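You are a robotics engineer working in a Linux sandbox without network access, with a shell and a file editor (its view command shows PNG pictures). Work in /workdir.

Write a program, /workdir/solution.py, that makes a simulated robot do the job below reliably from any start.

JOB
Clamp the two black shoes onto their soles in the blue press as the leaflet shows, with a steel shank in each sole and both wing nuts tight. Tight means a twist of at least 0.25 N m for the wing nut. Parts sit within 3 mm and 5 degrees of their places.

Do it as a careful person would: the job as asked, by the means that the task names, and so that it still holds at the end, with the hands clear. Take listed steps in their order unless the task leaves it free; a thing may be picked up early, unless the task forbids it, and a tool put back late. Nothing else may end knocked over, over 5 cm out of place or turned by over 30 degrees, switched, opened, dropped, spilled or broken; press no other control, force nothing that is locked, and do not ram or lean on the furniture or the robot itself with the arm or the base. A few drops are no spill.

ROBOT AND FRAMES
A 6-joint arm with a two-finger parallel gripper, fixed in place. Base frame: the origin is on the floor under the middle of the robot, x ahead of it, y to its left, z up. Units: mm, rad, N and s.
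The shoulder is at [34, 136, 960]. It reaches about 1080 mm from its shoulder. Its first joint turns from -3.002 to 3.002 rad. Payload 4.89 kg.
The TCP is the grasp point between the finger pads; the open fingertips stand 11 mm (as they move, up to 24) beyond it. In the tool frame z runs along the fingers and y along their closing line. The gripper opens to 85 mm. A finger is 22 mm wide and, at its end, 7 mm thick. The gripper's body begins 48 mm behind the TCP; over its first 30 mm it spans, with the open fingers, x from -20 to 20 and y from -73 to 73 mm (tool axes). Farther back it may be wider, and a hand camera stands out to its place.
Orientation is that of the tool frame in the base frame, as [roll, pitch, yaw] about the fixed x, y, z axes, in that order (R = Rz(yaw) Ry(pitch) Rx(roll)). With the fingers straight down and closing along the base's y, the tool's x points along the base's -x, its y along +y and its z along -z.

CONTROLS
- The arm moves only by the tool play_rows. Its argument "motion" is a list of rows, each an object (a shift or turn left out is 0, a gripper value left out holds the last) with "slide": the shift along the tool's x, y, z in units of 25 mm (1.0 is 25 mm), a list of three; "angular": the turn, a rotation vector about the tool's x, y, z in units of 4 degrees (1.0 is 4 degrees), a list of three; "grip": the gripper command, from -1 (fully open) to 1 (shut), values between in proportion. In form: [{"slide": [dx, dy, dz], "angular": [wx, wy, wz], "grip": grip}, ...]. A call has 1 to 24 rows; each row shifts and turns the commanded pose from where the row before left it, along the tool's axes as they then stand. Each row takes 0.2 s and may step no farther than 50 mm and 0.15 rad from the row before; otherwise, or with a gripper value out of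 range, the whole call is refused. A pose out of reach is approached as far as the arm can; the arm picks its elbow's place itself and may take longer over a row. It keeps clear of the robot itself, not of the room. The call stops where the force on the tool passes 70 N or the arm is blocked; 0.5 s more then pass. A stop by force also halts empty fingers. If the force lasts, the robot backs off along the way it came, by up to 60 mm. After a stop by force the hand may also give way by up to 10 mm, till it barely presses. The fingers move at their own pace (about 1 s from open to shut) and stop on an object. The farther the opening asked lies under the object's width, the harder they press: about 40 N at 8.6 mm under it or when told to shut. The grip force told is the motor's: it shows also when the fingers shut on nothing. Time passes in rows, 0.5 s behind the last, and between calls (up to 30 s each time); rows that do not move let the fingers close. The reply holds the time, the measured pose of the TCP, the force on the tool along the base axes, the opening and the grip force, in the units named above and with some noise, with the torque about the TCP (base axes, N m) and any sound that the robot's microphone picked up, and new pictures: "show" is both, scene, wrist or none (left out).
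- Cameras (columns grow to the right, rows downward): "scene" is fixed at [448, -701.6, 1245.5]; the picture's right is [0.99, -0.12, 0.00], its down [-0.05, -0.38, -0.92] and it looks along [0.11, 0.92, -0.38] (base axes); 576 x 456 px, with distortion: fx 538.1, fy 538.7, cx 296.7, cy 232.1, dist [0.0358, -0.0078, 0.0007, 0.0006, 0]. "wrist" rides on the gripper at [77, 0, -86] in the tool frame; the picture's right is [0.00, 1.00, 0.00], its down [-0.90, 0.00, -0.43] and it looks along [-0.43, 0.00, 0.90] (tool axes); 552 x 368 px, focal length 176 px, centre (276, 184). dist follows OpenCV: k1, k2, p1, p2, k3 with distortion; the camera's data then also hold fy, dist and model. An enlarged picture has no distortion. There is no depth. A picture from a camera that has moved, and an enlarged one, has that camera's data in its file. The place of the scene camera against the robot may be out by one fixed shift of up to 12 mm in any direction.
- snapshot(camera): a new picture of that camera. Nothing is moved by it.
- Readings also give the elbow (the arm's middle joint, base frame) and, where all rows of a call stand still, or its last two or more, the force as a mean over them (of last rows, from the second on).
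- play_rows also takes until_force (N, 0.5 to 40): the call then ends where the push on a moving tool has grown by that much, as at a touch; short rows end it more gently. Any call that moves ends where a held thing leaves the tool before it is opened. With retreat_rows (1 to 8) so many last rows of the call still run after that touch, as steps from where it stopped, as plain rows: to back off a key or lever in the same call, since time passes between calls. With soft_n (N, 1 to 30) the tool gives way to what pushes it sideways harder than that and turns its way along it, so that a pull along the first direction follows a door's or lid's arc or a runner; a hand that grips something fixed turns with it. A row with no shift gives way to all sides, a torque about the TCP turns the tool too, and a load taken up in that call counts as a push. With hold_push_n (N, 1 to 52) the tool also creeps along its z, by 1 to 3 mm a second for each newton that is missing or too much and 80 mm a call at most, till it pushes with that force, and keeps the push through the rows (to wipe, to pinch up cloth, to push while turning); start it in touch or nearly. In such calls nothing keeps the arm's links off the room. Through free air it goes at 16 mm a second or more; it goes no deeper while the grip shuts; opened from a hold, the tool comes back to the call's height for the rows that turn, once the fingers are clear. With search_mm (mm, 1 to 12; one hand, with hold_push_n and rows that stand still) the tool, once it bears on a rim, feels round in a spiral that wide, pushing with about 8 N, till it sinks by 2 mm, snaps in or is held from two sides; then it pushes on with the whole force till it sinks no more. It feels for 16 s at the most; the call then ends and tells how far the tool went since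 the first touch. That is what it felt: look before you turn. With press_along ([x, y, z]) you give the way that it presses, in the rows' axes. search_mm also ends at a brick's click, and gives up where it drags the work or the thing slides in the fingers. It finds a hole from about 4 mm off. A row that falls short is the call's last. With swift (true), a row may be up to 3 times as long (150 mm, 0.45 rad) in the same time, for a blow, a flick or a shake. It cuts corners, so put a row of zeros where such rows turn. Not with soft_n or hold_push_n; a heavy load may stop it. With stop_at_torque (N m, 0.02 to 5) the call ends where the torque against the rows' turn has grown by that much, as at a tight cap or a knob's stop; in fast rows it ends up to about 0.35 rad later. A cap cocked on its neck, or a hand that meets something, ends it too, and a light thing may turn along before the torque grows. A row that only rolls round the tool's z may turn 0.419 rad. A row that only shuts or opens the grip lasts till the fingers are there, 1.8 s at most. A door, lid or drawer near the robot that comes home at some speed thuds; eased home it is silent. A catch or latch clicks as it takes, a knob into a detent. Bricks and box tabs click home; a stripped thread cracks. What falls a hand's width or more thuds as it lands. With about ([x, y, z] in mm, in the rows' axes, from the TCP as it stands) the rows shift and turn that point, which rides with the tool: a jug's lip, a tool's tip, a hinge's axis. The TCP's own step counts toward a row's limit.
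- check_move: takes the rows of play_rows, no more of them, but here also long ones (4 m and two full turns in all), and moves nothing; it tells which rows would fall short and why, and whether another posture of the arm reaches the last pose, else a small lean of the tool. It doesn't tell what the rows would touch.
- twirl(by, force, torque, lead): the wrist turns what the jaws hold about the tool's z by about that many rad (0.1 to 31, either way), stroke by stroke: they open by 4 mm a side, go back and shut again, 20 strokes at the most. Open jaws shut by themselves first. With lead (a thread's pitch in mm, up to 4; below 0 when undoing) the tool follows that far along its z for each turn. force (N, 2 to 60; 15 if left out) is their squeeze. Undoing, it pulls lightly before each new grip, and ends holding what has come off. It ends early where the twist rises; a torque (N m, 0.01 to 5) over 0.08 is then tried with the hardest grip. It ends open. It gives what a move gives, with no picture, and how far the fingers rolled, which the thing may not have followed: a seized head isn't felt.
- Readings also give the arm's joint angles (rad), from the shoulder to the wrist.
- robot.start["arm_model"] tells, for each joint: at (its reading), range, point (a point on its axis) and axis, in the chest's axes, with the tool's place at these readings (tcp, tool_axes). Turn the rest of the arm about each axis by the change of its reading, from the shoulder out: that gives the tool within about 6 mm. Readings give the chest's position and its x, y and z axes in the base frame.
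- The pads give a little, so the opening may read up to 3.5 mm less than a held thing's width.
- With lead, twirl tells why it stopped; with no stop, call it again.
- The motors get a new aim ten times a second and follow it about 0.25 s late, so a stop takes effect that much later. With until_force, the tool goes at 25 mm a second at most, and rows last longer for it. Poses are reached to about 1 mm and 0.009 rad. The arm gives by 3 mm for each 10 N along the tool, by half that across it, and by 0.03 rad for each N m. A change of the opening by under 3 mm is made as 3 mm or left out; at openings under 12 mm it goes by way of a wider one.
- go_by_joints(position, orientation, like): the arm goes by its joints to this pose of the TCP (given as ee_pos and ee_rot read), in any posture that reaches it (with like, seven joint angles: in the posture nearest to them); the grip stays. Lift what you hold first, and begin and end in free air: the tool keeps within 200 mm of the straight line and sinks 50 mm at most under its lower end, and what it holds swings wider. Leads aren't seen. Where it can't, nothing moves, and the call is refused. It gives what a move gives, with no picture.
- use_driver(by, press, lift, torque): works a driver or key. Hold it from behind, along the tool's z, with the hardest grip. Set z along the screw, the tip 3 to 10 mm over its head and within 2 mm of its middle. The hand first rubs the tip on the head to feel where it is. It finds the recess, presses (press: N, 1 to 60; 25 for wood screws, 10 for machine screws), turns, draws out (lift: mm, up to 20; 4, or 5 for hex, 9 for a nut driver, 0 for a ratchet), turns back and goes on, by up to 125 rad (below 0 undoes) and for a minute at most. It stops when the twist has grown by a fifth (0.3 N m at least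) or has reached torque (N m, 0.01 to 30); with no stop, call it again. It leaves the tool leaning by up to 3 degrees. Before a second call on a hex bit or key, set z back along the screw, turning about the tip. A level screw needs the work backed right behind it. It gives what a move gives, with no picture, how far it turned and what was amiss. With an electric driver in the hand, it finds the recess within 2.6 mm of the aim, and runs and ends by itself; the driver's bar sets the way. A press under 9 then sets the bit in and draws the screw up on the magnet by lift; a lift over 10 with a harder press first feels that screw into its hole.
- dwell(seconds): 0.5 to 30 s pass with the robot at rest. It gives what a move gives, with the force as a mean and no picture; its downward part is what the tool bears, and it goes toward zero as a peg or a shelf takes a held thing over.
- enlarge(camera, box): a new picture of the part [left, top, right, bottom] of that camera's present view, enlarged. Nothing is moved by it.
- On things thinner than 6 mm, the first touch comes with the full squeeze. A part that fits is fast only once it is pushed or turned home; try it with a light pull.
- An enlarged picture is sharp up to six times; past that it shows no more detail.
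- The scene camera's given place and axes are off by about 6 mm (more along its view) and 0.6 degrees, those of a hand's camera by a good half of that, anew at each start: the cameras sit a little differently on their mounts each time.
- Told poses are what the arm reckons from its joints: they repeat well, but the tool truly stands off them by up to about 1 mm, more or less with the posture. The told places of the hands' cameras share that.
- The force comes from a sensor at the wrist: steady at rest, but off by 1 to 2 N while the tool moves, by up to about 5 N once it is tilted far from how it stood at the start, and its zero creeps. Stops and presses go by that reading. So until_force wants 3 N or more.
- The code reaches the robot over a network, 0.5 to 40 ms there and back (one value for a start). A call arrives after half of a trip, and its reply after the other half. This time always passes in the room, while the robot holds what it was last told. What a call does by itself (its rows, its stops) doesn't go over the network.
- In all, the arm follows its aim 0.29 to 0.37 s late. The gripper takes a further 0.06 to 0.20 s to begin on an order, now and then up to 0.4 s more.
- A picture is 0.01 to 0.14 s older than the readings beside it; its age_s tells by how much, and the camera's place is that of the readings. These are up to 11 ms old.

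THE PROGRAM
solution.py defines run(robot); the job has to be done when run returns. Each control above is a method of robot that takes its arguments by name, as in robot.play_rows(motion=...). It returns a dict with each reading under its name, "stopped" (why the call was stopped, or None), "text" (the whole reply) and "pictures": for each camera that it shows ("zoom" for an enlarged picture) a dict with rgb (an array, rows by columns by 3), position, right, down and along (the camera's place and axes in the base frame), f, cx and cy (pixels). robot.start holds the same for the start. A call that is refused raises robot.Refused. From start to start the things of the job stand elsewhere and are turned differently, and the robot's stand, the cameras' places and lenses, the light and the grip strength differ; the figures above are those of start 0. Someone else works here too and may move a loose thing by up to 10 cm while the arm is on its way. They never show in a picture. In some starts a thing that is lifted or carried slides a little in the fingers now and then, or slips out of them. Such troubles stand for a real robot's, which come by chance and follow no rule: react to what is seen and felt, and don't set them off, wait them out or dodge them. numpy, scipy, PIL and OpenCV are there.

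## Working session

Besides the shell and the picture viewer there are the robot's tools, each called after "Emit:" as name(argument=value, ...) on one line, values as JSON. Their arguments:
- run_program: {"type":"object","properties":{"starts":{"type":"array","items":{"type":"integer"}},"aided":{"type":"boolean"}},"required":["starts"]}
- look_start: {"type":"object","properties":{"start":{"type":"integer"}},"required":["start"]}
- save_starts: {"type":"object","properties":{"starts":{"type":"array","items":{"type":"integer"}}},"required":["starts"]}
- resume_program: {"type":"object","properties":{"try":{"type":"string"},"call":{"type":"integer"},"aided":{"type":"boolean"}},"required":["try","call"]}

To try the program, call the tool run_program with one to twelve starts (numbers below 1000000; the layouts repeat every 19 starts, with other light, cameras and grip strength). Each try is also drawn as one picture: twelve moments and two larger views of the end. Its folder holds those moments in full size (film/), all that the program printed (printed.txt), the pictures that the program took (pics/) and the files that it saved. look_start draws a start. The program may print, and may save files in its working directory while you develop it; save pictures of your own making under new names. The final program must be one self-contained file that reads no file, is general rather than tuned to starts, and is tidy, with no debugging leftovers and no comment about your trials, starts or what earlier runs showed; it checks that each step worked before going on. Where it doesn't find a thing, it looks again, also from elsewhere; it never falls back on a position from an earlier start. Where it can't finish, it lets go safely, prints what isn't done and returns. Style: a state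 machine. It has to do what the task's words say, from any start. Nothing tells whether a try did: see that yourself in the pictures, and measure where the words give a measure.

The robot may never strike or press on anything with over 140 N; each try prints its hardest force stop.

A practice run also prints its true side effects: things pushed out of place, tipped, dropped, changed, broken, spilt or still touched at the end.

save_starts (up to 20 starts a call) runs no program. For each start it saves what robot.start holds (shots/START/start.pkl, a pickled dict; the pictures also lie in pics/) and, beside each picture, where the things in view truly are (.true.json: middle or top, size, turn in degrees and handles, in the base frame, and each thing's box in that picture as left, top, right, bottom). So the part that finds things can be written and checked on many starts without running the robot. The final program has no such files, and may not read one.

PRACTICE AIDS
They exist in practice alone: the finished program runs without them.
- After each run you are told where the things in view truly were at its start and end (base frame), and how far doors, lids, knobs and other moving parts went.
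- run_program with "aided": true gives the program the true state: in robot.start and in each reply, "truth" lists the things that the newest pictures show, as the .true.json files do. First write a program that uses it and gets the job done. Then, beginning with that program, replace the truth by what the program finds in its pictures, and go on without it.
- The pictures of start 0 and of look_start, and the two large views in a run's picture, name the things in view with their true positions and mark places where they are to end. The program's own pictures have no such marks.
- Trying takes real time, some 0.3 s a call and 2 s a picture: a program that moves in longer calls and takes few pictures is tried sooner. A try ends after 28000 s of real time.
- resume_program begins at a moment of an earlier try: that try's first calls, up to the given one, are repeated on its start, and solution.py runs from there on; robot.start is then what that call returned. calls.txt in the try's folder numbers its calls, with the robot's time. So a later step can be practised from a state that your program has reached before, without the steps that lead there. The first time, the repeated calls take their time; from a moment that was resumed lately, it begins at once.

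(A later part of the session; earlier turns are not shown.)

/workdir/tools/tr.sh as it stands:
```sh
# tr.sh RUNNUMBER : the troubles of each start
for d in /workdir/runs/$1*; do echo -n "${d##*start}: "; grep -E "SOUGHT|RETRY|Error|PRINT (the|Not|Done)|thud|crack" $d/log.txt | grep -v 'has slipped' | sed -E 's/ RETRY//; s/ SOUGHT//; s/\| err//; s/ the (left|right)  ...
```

```bash
cd /workdir && ls && wc -l src/*.py && bash tools/tr.sh 031
```

```text
foot.npy
pics
runs
shoe.npy
shoeviews.pkl
shots
solution.py
src
src_026
src_027
src_030
start0
survey.pkl
tools
v
views.pkl
  115 src/a_base.py
  169 src/b_arm.py
  152 src/c_shapes.py
  190 src/d_parts.py
  302 src/e_vision.py
  119 src/f_bench.py
  276 src/g_plan.py
  396 src/h_worker.py
  273 src/i_job.py
 1992 total
219: 355 shoe [ 65 -273 123] true ([72, -298, 37], 0) found 0 [ 0.6 -0.3 0.9] -0.0 ;438 saddle is not where it should be;454 saddle [101 360 13] true ([35, 383, 12], 90) found 90 [ 0.5 -0.2 -0. ] 0.0 ;948 0.55;976 0.63;994 0.64;997 Done.;
220: 168 fingers missed shank;213 shank [-31 -54 34] true ([-30, -54, 27], 0) found 1 [-1. -0. 0.1] -0.4 ;758 0.52;782 0.54;800 0.62;803 Done.;
221: 760 0.59;784 0.56;804 0.65;807 Done.;
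222: 723 0.53;749 0.58;767 0.60;770 Done.;
223:  48 saddle [ 109 -498 16] true ([108, -497, 16], 86) NOT FOUND;325 saddle [ 108 -498 17] true ([108, -497, 16], 86) NOT FOUND;358 saddle [ 109 -498 17] true ([108, -497, 16], 86) NOT FOUND;453 saddle [ 109 -498 16] true ([108, -497, 16], 86) NOT FOUND;486 saddle [ 108 -498 16] true ([108, -497, 16], 86) NOT FOUND;519 saddle [ 109 -498 16] true ([108, -497, 16], 86) NOT FOUND;522 Not done: right saddle is not in place; beam is not in place; left washer is not in place; right;
224: 302 shoe does not go home;323 shoe [ 64 -365 3] true ([64, -363, 37], 0) found 0 [ 0.6 -0.2 0.4] 0.1 ;753 0.55;783 0.86;801 0.70;804 Done.;
225: 102 sole is not where it should be;116 sole [ 60 260 0] true ([1, 49, 28], 0) NOT FOUND;149 sole [ 0 46 23] true ([1, 49, 28], 0) found 5 [-0.4 2. 0.6] -4.9 ;157 something is in way to sole;173 sole [ 2 52 21] true ([1, 49, 28], 0) found 10 [ 0.7 7. -1.6] 1.7 ;189 sole is not where it should be;205 sole [-2 56 18] true ([1, 49, 28], 0) found 12 [ 0.6 7.3 -1.8] 1.9 ;214 sole lies otherwise than expected;233 sole is not where it should be;249 sole [-3 56 15] true ([1, 49, 28], 0) found 5 [-1. 6.8 -5.7] 4.3 ;258 sole lies otherwise than expected;+312 something is in way to sole;328 sole [ 61 260 1] true ([61, 254, 6], 0) found 0 [-0.4 -0.5 0.1] -1.2 ;337 sole lies otherwise than expected;+360 sole is not where it should be;375 sole [ 55 255 7] true ([61, 254, 6], 0) found 0 [-0.5 -1.8 0.2] -2.0 ;384 Not done: right sole is not in place; left shank is not in place; right shank is not in place; l;
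226: 708 0.52;736 0.60;754 0.53;757 Done.;
227: 493 washer has nearly slipped out of fingers;496 arm stopped: stopped in row 1: force on tool passed its limit at 72 N (the readings are from aft;515 washer [-21 116 146] true ([-21, 116, 139], 0) found 0 [0.5 0. 0.1] -0.0 ;586 wing nut [ -25 -481 13] true ([-165, -117, 11], 0) found 0 [ 0.4 -0.3 -0.1] 0.3 ;823 0.68;849 0.58;867 0.57;870 Done.;
237: 229 shoe has nearly slipped out of fingers;250 shoe [ 64 364 30] true ([65, 364, 38], 0) found 0 [ 0.3 -0.4 -0.2] -0.1 ;805 0.57;831 0.54;849 0.69;852 Done.;
```

```bash
cd /workdir && cat src/i_job.py
```

```text
# ---------------------------------------------------------------- the job

SIDES = {1: "left ", -1: "right ", 0: ""}
# The leaflet's steps, each a kind of thing and the side of the press that it goes to.
STEPS = [(SOLES[1], 1), (SOLES[-1], -1), (SHANK, 1), (SHANK, -1), (SHOES[1], 1), (SHOES[-1], -1),
         (SADDLE, 1), (SADDLE, -1), (BEAM, 0), (WASHER, 1), (WASHER, -1), (NUT, 1), (NUT, -1)]
SURVEY_LINES = (55, 125, -20)
MOST_TROUBLES, MOST_ERRANDS = 15, 12

State = enum.Enum("State", "CALIBRATE SURVEY SEARCH CHOOSE FETCH PLACE CHECK NUDGE THREAD RUN_DOWN TIGHTEN "
                           "RECOVER FINISH DONE")


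def sits_well(kind, miss):
    """Whether a thing that misses its target by this pose needs no more moving."""
    if kind is NUT:
        return np.linalg.norm(miss[:2, 3]) < 4 and abs(miss[2, 3] + 5) < 9 and tilt_of(miss) < 12
    rise = np.max(np.abs(miss[2, :2]) * np.ptp(kind.shape.bounds, axis=0)[:2])
    level = rise < (1.6 if kind in STEEL else 6) and miss[2, 2] > 0
    if kind is SADDLE:
        return level and abs(yaw_of(miss)) < 1.6 and abs(miss[2, 3]) < 2.5 and np.linalg.norm(miss[:2, 3]) < 4.5
    straight = abs(yaw_of(miss)) < 3.5 or kind is WASHER
    return level and straight and np.linalg.norm(miss[:3, 3]) < 2.2


class Job:
    """The state machine. Each state is a method that returns the next state."""

    def __init__(self, robot):
        self.robot, self.worker = robot, Worker(robot)
        self.arm, self.planner, self.things = self.worker.arm, self.worker.planner, self.worker.things
        self.placed, self.snug, self.tight = {}, set(), set()
        self.handled = []
        self.errand = self.step = None
        self.calibrated = False
        self.progress = self.troubles = self.surveys = self.errands = 0

    def run(self):
        state = State.CALIBRATE
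        while state is not State.DONE:
            try:
                state = getattr(self, state.name.lower())()
            except (Retry, self.robot.Refused) as trouble:
                print(f"{state.name}: {trouble}")
                self.note(trouble, state)
                state = State.RECOVER if self.troubles < MOST_TROUBLES else State.FINISH

    def note(self, trouble, state):
        """Counts the trouble against the step and the grasp. A fall casts doubt on the uppermost parts."""
        self.troubles += 1
        if isinstance(trouble, Dropped):
            for sides in ((1, 0), (-1, 0)):
                self.handled += [thing for (_, side), thing in self.placed.items() if side in sides][-1:]
        elif state in (State.FETCH, State.PLACE):
            self.planner.failures[self.errand.grasp] += 1

    # ---- states

    def calibrate(self):
        self.worker.find_bench()
        self.calibrated = True
        return State.SURVEY

    def survey(self):
        """Looks for the missing things all along the bench, each time from another line."""
        missing = [thing for thing in self.things if thing.pose is None]
        line = SURVEY_LINES[self.surveys]
        self.surveys += 1
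        self.worker.survey(missing, line, self.levels() if missing != self.things else ())
        return State.SEARCH

    def search(self):
        for thing in self.things:
            if thing.hint is not None:
                self.worker.look_for(thing, self.levels())
        return State.CHECK

    def choose(self):
        """Plans the leaflet's next step, or an errand that makes it possible."""
        if self.slack_nuts():
            return State.RUN_DOWN
        step = next((step for step in STEPS if step not in self.placed), None)
        if step is None:
            return State.TIGHTEN
        target, (kind, _) = self.target_of(*step), step
        spare = sorted((thing for thing in self.loose() if thing.kind is kind),
                       key=lambda thing: apart(thing.pose, target.poses[0])[0])
        if spare and sits_well(kind, target.miss(spare[0])):
            self.finish_step(step, spare[0])
            return State.CHOOSE
        missing = any(thing.kind is kind and thing.pose is None for thing in self.things)
        if missing and self.surveys < len(SURVEY_LINES):
            return State.SURVEY
        self.errands += 1
        if not spare or self.errands > MOST_ERRANDS:
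            return State.FINISH
        thing, miss = spare[0], target.miss(spare[0])
        if kind is SHANK and np.all(np.abs(miss[:3, 3]) < [12, 1.5, 3]) and self.errands % 3:
            self.errand = Errand(thing, None, target, thing.pose @ inv(miss), thing.pose @ inv(miss), 0)
            return State.NUDGE
        self.errand = self.plan(thing, target)
        self.step = step if self.errand.target is target else None
        return State.FETCH

    def fetch(self):
        self.handled.append(self.errand.thing)
        self.worker.take(self.errand.thing, self.errand.grasp)
        return State.PLACE

    def place(self):
        errand = self.errand
        if errand.target.makeshift:
            self.worker.lay_down(errand.goal @ errand.grasp.pose)
        else:
            self.worker.set_down(errand.target, errand.goal)
        if self.step and errand.thing.kind is NUT:
            return State.THREAD
        errand.thing.pose = errand.outcome
        self.worker.let_go(errand.target.opening)
        return State.CHECK

    def check(self):
        """Measures how the things that were handled or may have been hit lie now."""
        while self.handled:
            thing = self.handled.pop()
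            if thing.pose is not None and thing not in self.handled:
                self.worker.inspect(thing)
        return State.CHOOSE

    def nudge(self):
        self.handled.append(self.errand.thing)
        self.worker.nudge(self.errand.thing, self.errand.goal)
        return State.CHECK

    def thread(self):
        self.worker.start_thread(self.errand.thing, self.seat(self.step[1]))
        self.finish_step(self.step, self.errand.thing)
        return State.RUN_DOWN

    def run_down(self):
        for side in self.slack_nuts():
            self.handled = [self.placed[NUT, side]]
            self.worker.run_down(self.placed[NUT, side], self.seat(side))
            self.handled = []
            self.snug.add(side)
        return State.CHOOSE

    def tighten(self):
        """Tightens the nuts in turn, and the first once more, which the second may have eased."""
        for side in (-1, 1, -1):
            self.handled = [self.placed[NUT, side]]
            self.tight.discard(side)
            borne = self.worker.tighten(self.placed[NUT, side], self.seat(side))
            print(f"the {SIDES[side]}wing nut bears {borne:.2f} N m")
            if borne < LEAST_TORQUE:
                self.snug.discard(side)
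                raise Retry("a wing nut is not tight")
            self.tight.add(side)
        return State.FINISH

    def recover(self):
        """Frees the hand. What was being handled no longer counts as placed until it is seen to be."""
        if not self.calibrated:
            self.worker.step_aside(self.troubles)
            return State.CALIBRATE
        self.placed = {step: thing for step, thing in self.placed.items() if thing not in self.handled}
        self.worker.free_hand()
        return State.SEARCH

    def finish(self):
        with contextlib.suppress(Retry, self.robot.Refused):
            self.worker.free_hand()
        self.arm.move(shift(z=max(0, 300 - self.arm.aim[2, 3])) @ self.arm.aim)
        undone = [f"the {SIDES[side]}{kind.name} is not in place" for kind, side in STEPS if (kind, side) not in self.placed]
        undone += [f"the {SIDES[side]}wing nut is not tight" for side in (1, -1) if side not in self.tight]
        print("Not done: " + "; ".join(undone) if undone else "Done.")
        return State.DONE

    # ---- what goes where

    def finish_step(self, step, thing):
        self.placed[step] = thing
        if len(self.placed) > self.progress:
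            self.progress = len(self.placed)
            self.troubles = self.surveys = self.errands = 0
            self.planner.failures.clear()

    def slack_nuts(self):
        return [side for kind, side in self.placed if kind is NUT and side not in self.snug]

    def loose(self):
        return [thing for thing in self.things if thing.pose is not None and thing not in self.placed.values()]

    def levels(self):
        """The heights of the surfaces on which a fallen thing may lie."""
        return (0, PAD_TOP - 2, BEAM_TOP) if self.progress > STEPS.index((BEAM, 0)) else (0, PAD_TOP - 2)

    def seat(self, side):
        return shift(STUD_X, side * STUD_Y, BEAM_TOP + 2)

    def target_of(self, kind, side):
        if kind.name == "sole":
            return Target([shift(0, side * SOLE_Y, PAD_TOP)], GUIDE_HEIGHT)
        if kind is SHANK or kind.name == "shoe":
            sole = self.placed[SOLES[side], side].pose
            sole = flat(*sole[:2, 3], PAD_TOP, yaw_of(sole))
            if kind is SHANK:
                return Target(kind.twins(sole @ shift(*RECESS * [1, side, 1])), 2, drop=5)
            return Target([sole @ shift(z=SOLE_FLOOR)], 7)
        if kind is SADDLE:
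            hole = apply(self.placed[SHOES[side], side].pose, LAST_HOLE)
            return Target([shift(*hole - [SADDLE_PIN_X, 0, SADDLE_BAR_Z])], 18,
                          marks=[[SADDLE_PIN_X, 0, 0]], tight=True)
        if kind is BEAM:
            return Target(kind.twins(flat(STUD_X, 0, BEAM_TOP - 9, 90)), STUD_TOP - COLLAR_TOP, tight=True)
        if kind is WASHER:
            return Target(kind.twins(self.seat(side) @ shift(z=-2)), 17, drop=5, marks=[[0, 0, 0]], tight=True)
        on_tip = flat(STUD_X, side * STUD_Y, STUD_TOP - 5, 90 + HUB_FLAT)
        return Target(kind.twins(on_tip), 5, marks=[[0, 0, 0]], tight=True, headings=(0, 180))

    def rolled_onto_rest(self, thing):
        """A target from which a saddle or the beam, held on its side, rights itself on a free rest."""
        half_width, bottom = thing.shape.bounds[1, 1], SADDLE_BAR_Z if thing.kind is SADDLE else thing.shape.bounds[0, 2]
        rests = [rest for rest in self.loose() if rest.kind is REST]
        poses, outcomes = [], []
        for rest, yaw, x, side in itertools.product(rests, (0, 180), (0, 9), (1, -1)):
            edge = shift(0, side * half_width, bottom)
            upright = rest.pose @ flat(0, 0, REST_TOP - bottom, yaw) @ shift(x)
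            rolled = upright @ edge @ turn(EX, -45 * side) @ inv(edge)
            if clearance([(thing.shape, rolled), (thing.shape, upright)], self.planner.obstacles(thing, rest), 4) >= 4:
                poses.append(rolled)
                outcomes.append(upright)
        return Target(poses, opening=70, outcomes=outcomes)

    def plan(self, thing, target):
        """The errand that brings the thing to the target, or one that rights it or clears the way for it."""
        planner, loose = self.planner, self.loose()
        tilt, side = tilt_of(thing.pose), np.sign(thing.pose[2, 1])
        postures = [[thing.kind.resting(thing.pose)] * 2]
        if tilt > 150:
            postures = [[grounded(thing.shape, turn(EX, sign * roll)) for roll in (130, 90)] for sign in (1, -1)]
        if tilt > 45 and thing.kind in (SADDLE, BEAM):
            target = self.rolled_onto_rest(thing)
        elif 45 < tilt <= 150:
            postures = [[grounded(thing.shape, turn(EX, side * roll)) for roll in (37, 0)]]

        def options():
            for load in planner.loads_on(thing):
                if load in loose:
                    yield planner.errand(load, planner.parking(load))
            yield planner.errand(thing, target)
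            for aslant, posture in postures:
                yield planner.stopover(thing, target, aslant, posture)
            for other in planner.neighbours(thing, 60):
                if other in loose and planner.errand(thing, target, without=other):
                    yield planner.errand(other, planner.parking(other))
            aside = planner.parking(thing)
            yield planner.errand(thing, aside)
            for other in planner.neighbours(thing, 60):
                if other in loose and planner.errand(thing, aside, without=other):
                    yield planner.errand(other, planner.parking(other))

        errand = next(filter(None, options()), None)
        if errand is None:
            thing.lose(thing.pose)
            raise Retry(f"the {thing.name} cannot be taken as it lies")
        return errand


def run(robot):
    Job(robot).run()
```

```bash
cd /workdir && cat src/h_worker.py
```

```text
# ---------------------------------------------------------------- handling

CLEAR_OF_WINGS = 58
# The twist in N m that is aimed at, and the least that is taken for tight.
TIGHT_TORQUE, LEAST_TORQUE = 0.5, 0.35


class Worker:
    """Looks at things, takes them, sets them down and turns the wing nuts."""

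    def __init__(self, robot):
        self.robot, self.arm = robot, Arm(robot)
        self.planner = Planner(self.arm)
        self.things = self.planner.things
        self.lens = robot.start["pictures"]["wrist"]
        self.home = self.arm.pose
        self.mount = inv(self.home) @ told_pose(self.lens)
        self.white = (0.0, 0.0)
        self.held = self.in_hand = self.grasp = self.taken_at = self.taken_width = None

    # ---- looking

    def picture(self, box):
        self.arm.rest()
        return self.robot.enlarge(camera="wrist", box=[int(edge) for edge in box])["pictures"]["zoom"]

    def look(self, box):
        picture = self.picture(box)
        fingers = fingers_shape(round(max(0, self.arm.opening - 3 * bool(self.held))))
        return View(picture, self.arm.pose @ self.mount, self.white, [(fingers, self.arm.pose)])

    def look_at(self, shape, pose, margin=15.0):
        """A view that frames the shape at that pose."""
        size = np.array(self.lens["rgb"].shape[1::-1])
        points = apply(inv(self.arm.pose @ self.mount) @ pose, shape.points)
        scale = self.lens["f"] / np.maximum(points[:, 2:], 20)
        low = np.clip(((points[:, :2] - margin) * scale).min(axis=0) + size / 2, 0, size)
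        high = np.clip(((points[:, :2] + margin) * scale).max(axis=0) + size / 2, 0, size)
        extent = size * max(0.25, *((high - low) / size))
        corner = np.clip((low + high - extent) / 2, 0, size - extent)
        return self.look([*corner, *(corner + extent)])

    def find_bench(self):
        """Finds the press, makes it the origin, and calibrates the hand's camera on it."""
        arm = self.arm
        arm.set_frame(shift(z=BENCH_HEIGHT))
        pictures = [self.robot.snapshot(camera=camera)["pictures"][camera] for camera in ("scene", "wrist")]
        views = [View(picture, inv(arm.frame) @ told_pose(picture)) for picture in pictures]
        press, score = best_fit(find_press(view, (-300, -700), (1100, 1100)) for view in views)
        print("press", score)
        if score < SEEN_AGAIN:
            raise Retry("the press is not in sight")
        arm.set_frame(arm.frame @ flat(*press[:2, 3], 0, yaw_of(press)))
        self.move(shift(z=max(0, 320 - arm.aim[2, 3])) @ arm.aim, opening=FULL_OPENING)
        pictures, tools = [], []
        for pose in (hand(-10, 0, 300), hand(-10, 0, 300, -90), hand(-10, 0, 300, 90), hand(0, 0, 200)):
            self.move(hand(-10, 0, 300), pose)
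            pictures.append(self.picture([110, 30, 442, 251]))
            tools.append(arm.pose)
        press, score = find_press(View(pictures[0], tools[0] @ self.mount), (-200, -200), (200, 200))
        print("press", score)
        if score < SEEN_AGAIN:
            raise Retry("the press is not where it seemed to be")
        mount, press, score = calibrate(pictures, tools, self.mount, press)
        print("press", score)
        if score < SEEN_AGAIN:
            raise Retry("the pictures of the press do not agree")
        self.mount = mount
        view = View(pictures[0], inv(press) @ tools[0] @ self.mount)
        footprints = np.linspace([[-90, y, PAD_TOP] for y in (SOLE_Y, -SOLE_Y)], [[30, y, PAD_TOP] for y in (SOLE_Y, -SOLE_Y)], 20)
        self.white = np.median(tint_of(sample(view.levels, view.project(footprints))), axis=(0, 1))
        arm.set_frame(arm.frame @ press)

    def step_aside(self, count):
        """Moves the hand to another place beside the one it started at, to look from there."""
        self.arm.set_frame(np.eye(4))
        self.move(turn(EZ, 8 * (count % 3 + 1) * (-1) ** count) @ self.home)

    def look_from(self, station):
        self.travel(self.planner.within_reach(station), FULL_OPENING)
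        return self.look([96, 0, 456, 240])

    def survey(self, things, line, levels):
        """Looks for the things all along the bench. Doubtful finds are noted for a closer look."""
        views = [self.look_from(hand(line, y, 275)) for y in range(-450, 451, 150)]
        for thing in things:
            others = self.planner.obstacles(thing)
            under_saddles = [flat(*at[:2, 3], 0, yaw_of(at)) for shape, at in others if shape is SADDLE.shape]
            thing.pose, score = thing.kind.search(views, others, levels, under_saddles if thing.kind is REST else ())
            if score < SEEN or levels:
                thing.lose(thing.pose)

    def look_for(self, thing, levels):
        """Looks for a lost thing near its hint, first widely and then closely."""
        hint, thing.hint, others = thing.hint, None, self.planner.obstacles(thing)
        x, y = np.clip(hint[:2, 3], [-60, -400], [130, 390])
        views = [self.look_from(hand(x, y + aside, 260)) for aside in (-70, 70)]
        below = [shift(z=-fall) @ hint for fall in np.arange(0, hint[2, 3] + 10, 10)]
        pose, score = thing.kind.search(views, others, levels, below)
        if pose is not None:
            x, y = np.clip(pose[:2, 3] + [30, 0], [-60, -410], [130, 400])
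            views = []
            for aside in (60, -60):
                self.travel(self.planner.within_reach(hand(x, y + aside, 200)))
                views.append(self.look_at(thing.shape, pose, 30))
            pose, score = thing.kind.search(views, others, levels, [pose])
        thing.pose = pose if score > thing.kind.sure else None

    def measure(self, thing, views, rough=False):
        others, pose = self.planner.obstacles(thing), thing.pose
        if rough and thing.kind is NUT and tilt_of(pose) < 45:
            pose, _ = best_fit(NUT.fit(pose @ turn(EZ, yaw), views, others, 3) for yaw in range(-84, 90, 12))
        if rough:
            pose, _ = thing.kind.polish(pose, views, others)
        pose, score = thing.kind.settle(pose, views, others)
        if score < SEEN_AGAIN:
            thing.lose(thing.pose)
            raise Retry(f"the {thing.name} is not where it should be")
        thing.pose = pose

    def has_slid(self, just_taken=False):
        """Measures how the held thing sits in the fingers, and tells whether that has changed."""
        self.check_hold()
        thing = self.held
        view = self.look_at(thing.shape, self.arm.pose @ self.in_hand)
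        self.check_hold()
        tool, others = self.arm.pose, self.planner.obstacles(thing)
        shape = thing.shape.narrowed(self.arm.opening / SOLE_WAIST) if thing.name == "sole" else thing.shape
        if thing.kind in STEEL:
            shape = copy.copy(shape).painted(shape.skin)
        before, pads = tool @ self.in_hand, tool @ shift(z=fingertip(self.arm.opening) - 6)

        def swung(pitches):
            return best_fit(align(shape, pads @ turn(EY, pitch) @ inv(pads) @ before, [view],
                                  np.r_[3, 0.7, 3, np.radians([0.3, 5, 1])], 5, others, pads) for pitch in pitches)

        same, same_score = align(shape, before, [view], np.r_[0, 0.7, 0, np.radians([0, 0, 1])], 1.5, others, pads)
        slid, slid_score = swung((0, 5, -5))
        if slid_score < SEEN:
            slid, slid_score = swung(range(-60, 61, 5))
        marks = view.edges_of(shape, same, others)[0][:, 0]
        rays = [apply(pose, marks) - view.eye for pose in (same, slid)]
        seen_shift = np.linalg.norm(np.cross(unit(rays[0]), rays[1]), axis=1).max(initial=0)
        changed = seen_shift > 0.7 and slid_score > same_score + 0.08 + 0.004 * seen_shift
        if changed or just_taken:
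            self.in_hand = inv(tool) @ (slid if changed else same)
        self.debug = (same_score, slid_score, seen_shift, inv(pads) @ slid @ inv(same) @ pads)
        return changed

    def check_hold(self):
        arm, thing = self.arm, self.held
        if thing and arm.opening < 2.5:
            self.held = None
            thing.lose(arm.pose @ self.in_hand)
            raise Dropped(f"the {thing.name} has slipped out of the fingers")
        if thing and abs(arm.opening - self.taken_width) > 6:
            self.taken_width = arm.opening
            self.in_hand = inv(arm.pose) @ shift(z=-25) @ arm.pose @ self.in_hand
            raise Retry(f"the {thing.name} has nearly slipped out of the fingers")

    # ---- moving

    def travel(self, goal, opening=None, **options):
        """Goes to the goal by a clear way. The fingers narrow before it and widen after it."""
        arm = self.arm
        if opening is not None and opening < arm.opening - 3:
            arm.grip(opening)
        cargo = [(fingers_shape(round(arm.opening)), np.eye(4))]
        if self.held:
            cargo.append((self.held.shape, self.in_hand))
        way = self.planner.way(goal, cargo, self.planner.obstacles(self.held))
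        self.move(*way, step=25 if self.held else 45, **options)
        if opening is not None and opening > arm.opening + 3:
            arm.grip(opening)

    def move(self, *poses, **options):
        stopped = self.arm.move(*poses, **options)
        if stopped:
            self.arm.rest()
            self.check_hold()
            raise Retry(f"the arm stopped: {stopped}")

    def hover(self, goal, points):
        """Comes down to the goal until the points, in the tool frame, truly stand over their places."""
        for allowed in np.linspace(0.2, 0.5, 8) * (1 + np.ptp(points, axis=0).max() / 400):
            self.move(nudged(goal, np.r_[1, 1, 4, [0.012] * 3]), goal, goal)
            if np.linalg.norm((apply(self.arm.pose, points) - apply(goal, points))[:, :2], axis=1).max() < allowed:
                break

    def look_aside(self, thing):
        """A view of the thing from its side, which shows its height and how it leans."""
        across = 130 * unit(np.cross(thing.pose[:3, 0], EZ) if thing.shape.ball[1] > 30 else EY)
        x, y, z = min((thing.pose[:3, 3] + across, thing.pose[:3, 3] - across), key=lambda spot: np.hypot(spot[0] + 99, spot[1]))
        station = hand(*np.clip([x + 40, y], [-100, -470], [100, 460]), max(z + 80, 130 if abs(y) > 230 else 185))
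        self.travel(self.planner.within_reach(station), FULL_OPENING)
        return self.look_at(thing.shape, thing.pose, 25)

    def inspect(self, thing):
        """Measures a thing from above and from its side."""
        x, y, z = thing.pose[:3, 3]
        if np.linalg.norm(apply(inv(self.arm.aim), [x, y, z]) - 90 * EZ) > 95:
            self.travel(self.planner.within_reach(hand(min(x, 120), np.clip(y, -470, 460), max(z + 80, 185))), FULL_OPENING)
        self.measure(thing, [self.look_at(thing.shape, thing.pose), self.look_aside(thing)], rough=True)

    def tell_ends(self, saddle):
        """Finds which end of an upright saddle has the leg, which does not show from above."""
        views, others = [self.look_aside(saddle)], self.planner.obstacles(saddle)
        saddle.pose, _ = SADDLE.polish(saddle.pose, views, others, [turn(EZ, 180)])
        self.measure(saddle, views)

    def take(self, thing, grasp):
        arm, planned = self.arm, thing.pose
        if thing.kind is SADDLE and tilt_of(planned) < 45:
            self.tell_ends(thing)
        above = planned @ grasp.pose @ shift(z=-STAND_OFF)
        cramped = clearance([(fingers_shape(FULL_OPENING), above)], self.planner.obstacles(), 6) < 6
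        self.travel(above, grasp.opening if cramped else FULL_OPENING)
        views = [self.look_at(thing.shape, planned)]
        self.measure(thing, views, rough=True)
        if thing.kind.offset(planned, thing.pose) > 5:
            raise Retry(f"the {thing.name} lies otherwise than expected")
        arm.grip(grasp.opening)
        self.move(thing.pose @ grasp.pose @ shift(z=-25), step=5, until_force=10)
        views.append(self.look_at(thing.shape, thing.pose))
        self.measure(thing, views)
        goal = thing.pose @ grasp.pose
        arm.move(goal @ shift(z=-22), goal @ shift(z=grasp.dig), step=3, until_force=6)
        if (inv(goal) @ arm.pose)[2, 3] < -2.5:
            thing.lose(thing.pose)
            raise Retry(f"something is in the way to the {thing.name}")
        views.append(self.look_at(thing.shape, thing.pose))
        self.measure(thing, views)
        arm.grip(0)
        if not 0.75 * grasp.width - 1 < arm.opening < grasp.width + 5:
            arm.grip(grasp.opening)
            raise Retry(f"the fingers missed the {thing.name}")
        self.held, self.grasp, self.taken_at, self.taken_width = thing, grasp, arm.pose, arm.opening
        self.in_hand = inv(arm.pose) @ thing.pose
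        self.in_hand = shift(y=-(self.in_hand @ grasp.pose @ shift(z=fingertip(grasp.width)))[1, 3]) @ self.in_hand
        self.move(shift(z=30) @ arm.aim, step=8)
        self.has_slid(just_taken=True)

    def set_down(self, target, goal):
        """Carries the held thing to the goal and lowers it home."""
        arm, thing = self.arm, self.held
        marks = thing.shape.bounds if target.marks is None else target.marks

        def tool_at(height):
            tool = shift(z=height) @ goal @ inv(self.in_hand)
            if apart(tool, goal @ self.grasp.pose)[1] > 15:
                raise Retry(f"the {thing.name} has swung round in the fingers")
            return tool

        def height():
            return np.mean(apply(arm.pose @ self.in_hand, marks) - apply(goal, marks), axis=0)[2] - target.drop

        self.travel(tool_at(target.entry + 30))
        self.has_slid()
        for _ in range(5):
            self.move(tool_at(target.entry + 25), tool_at(target.entry + 7), step=5, until_force=10)
            self.hover(tool_at(target.entry + 3), apply(self.in_hand, marks))
            if self.has_slid():
                continue
            arm.move(shift(z=(target.drop or -3) - target.entry - 3) @ arm.aim, step=2, until_force=7)
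            if height() > 2.5 and target.tight:
                arm.play([{}] * 4, arm.aim, hold_push_n=8, search_mm=4, press_along=(-arm.aim[2, :3]).tolist())
            if abs(arm.opening - self.taken_width) > 6:
                thing.lose(goal)
                self.let_go()
                raise Dropped(f"the {thing.name} has left the fingers at its place")
            if height() < (2.5 if target.tight else 7):
                return
            self.move(shift(z=target.entry + 5 - height()) @ arm.aim, step=5)
        raise Retry(f"the {thing.name} does not go home")

    def lay_down(self, tool, **options):
        """Carries the held thing, however it may hang, to above that tool pose and lowers it until it touches."""
        hangs = max(0, -apply(tool @ self.in_hand, self.held.shape.points)[:, 2].min())
        self.travel(shift(z=25 + hangs) @ tool, **options)
        self.arm.move(shift(z=-1) @ tool, step=3, until_force=7)
        self.check_hold()

    def nudge(self, shank, home):
        """Wipes a shank's raised end off the edge of the recess with the shut fingers."""
        arm, end = self.arm, np.copysign(shank.shape.bounds[1, 0] + 11, shank.pose[2, 0])
        height = PAD_TOP + SOLE_FLOOR + fingertip(0)
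        start = hand(*apply(shank.pose, [1.1 * end, 0, 0])[:2], height)
        self.travel(shift(z=20) @ start, 0)
        arm.move(shift(z=-2) @ start, step=2, until_force=4)
        arm.move(shift(*apply(home, [0.98 * end, 0, 0])[:2] - start[:2, 3]) @ arm.aim, step=1, until_force=8)
        self.move(shift(z=STAND_OFF) @ arm.aim, step=20)

    def free_hand(self):
        """Puts back or lets go what the hand holds, and draws the hand clear."""
        arm = self.arm
        arm.rest()
        self.check_hold()
        if self.held:
            self.put_back()
            return
        if arm.reading["finger_force"] > 5 and arm.opening > 2.5:
            arm.grip(arm.opening + 10)
        if clearance([(fingers_shape(round(arm.opening)), arm.aim)], self.planner.obstacles(), 20) < 20:
            arm.move(arm.aim @ shift(z=-30), step=8)
        arm.move(shift(z=max(0, 200 - arm.aim[2, 3])) @ arm.aim, step=20)

    def put_back(self):
        """Lowers the held thing where it was taken or, failing that, where the hand is, and lets it go."""
        arm, thing = self.arm, self.held
        try:
            self.lay_down(self.taken_at, until_force=15)
        except Dropped:
            raise
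        except Retry:
            arm.move(shift(z=25 - arm.aim[2, 3]) @ arm.aim, step=4, until_force=7)
        thing.lose(arm.pose @ inv(self.taken_at) @ thing.pose)
        self.let_go()

    def let_go(self, opening=None):
        arm, opening = self.arm, opening or self.grasp.opening
        for width in np.arange(opening, arm.opening + 3, -11)[::-1]:
            arm.grip(width)
        self.held = None
        self.move(arm.aim @ shift(z=-25), step=8)
        self.move(arm.aim @ shift(z=25 - STAND_OFF), step=20)

    # ---- wing nuts

    def twist(self, seat, degrees, step, **options):
        """Turns the hand clockwise down the stud's thread. Returns why it stopped early, or None."""
        arm = self.arm
        angles = np.linspace(0, degrees, int(np.ceil(degrees / step)) + 1)[1:25]
        poses = [seat @ flat(0, 0, -THREAD_PITCH * angle / 360, -angle) @ inv(seat) @ arm.aim for angle in angles]
        return arm.play(rows_through(arm.aim, poses), poses[-1], **options)

    def stroke(self, nut, seat, **options):
        """Turns the gripped nut on as far as the wrist goes. Returns whether it met resistance."""
        before = heading_of(self.arm.pose)
        stopped = self.twist(seat, before + 90, 8, stop_at_torque=0.22, **options)
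        turned = (before - heading_of(self.arm.pose) + 45) % 360 - 45
        nut.pose = flat(*seat[:2, 3], nut.pose[2, 3] - THREAD_PITCH * turned / 360, yaw_of(nut.pose) - turned)
        return bool(stopped) and "torque" in stopped

    def start_thread(self, nut, seat):
        """Gives the held nut its first turn on the stud's tip, under a light push."""
        nut.pose, self.held = self.arm.pose @ self.in_hand, None
        self.stroke(nut, seat, hold_push_n=5)

    def grip_nut(self, nut, seat):
        """Takes a nut on its stud by the hub, with the wrist wound back as far as the wings allow."""
        arm, height = self.arm, max(nut.pose[2, 3], seat[2, 3]) + 2.5 + fingertip(HUB_WIDTH)
        tool = hand(*seat[:2, 3], height, 20 + wrap(yaw_of(nut.pose) - HUB_FLAT - 20, 180))
        if apart(arm.aim, tool)[0] > 10:
            self.travel(shift(z=40) @ tool, CLEAR_OF_WINGS)
            self.move(tool, step=5, until_force=8)
        else:
            arm.grip(CLEAR_OF_WINGS)
            middle = (heading_of(arm.aim) + heading_of(tool)) / 2
            self.move(hand(*tool[:3, 3], middle), tool)
        arm.rest()
        zero = arm.torque[2]
        arm.grip(0)
        if not 16 < arm.opening < 28:
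            raise Retry("the fingers missed the wing nut")
        return zero

    def run_down(self, nut, seat):
        """Turns the nut down its stud until it bears."""
        for options in [{"hold_push_n": 5}] + [{}] * 18:
            self.grip_nut(nut, seat)
            if self.stroke(nut, seat, **options):
                break
        self.leave_nut(nut)
        if nut.pose[2, 3] > seat[2, 3] + 3:
            raise Retry("the wing nut stands too high")

    def tighten(self, nut, seat):
        """Turns the nut on in small steps. Returns the steady twist that it bore."""
        arm, borne = self.arm, 0.0
        zero = self.grip_nut(nut, seat)
        for _ in range(50):
            self.twist(seat, 3, 3)
            arm.rest()
            borne = arm.torque[2] - zero
            if borne > TIGHT_TORQUE:
                break
        self.leave_nut(nut)
        return borne

    def leave_nut(self, nut):
        """Lets go of a nut on its stud and sees how it stands."""
        self.arm.grip(CLEAR_OF_WINGS)
        self.move(shift(z=40) @ self.arm.aim, step=15)
        self.measure(nut, [self.look_at(nut.shape, nut.pose)], rough=True)
```

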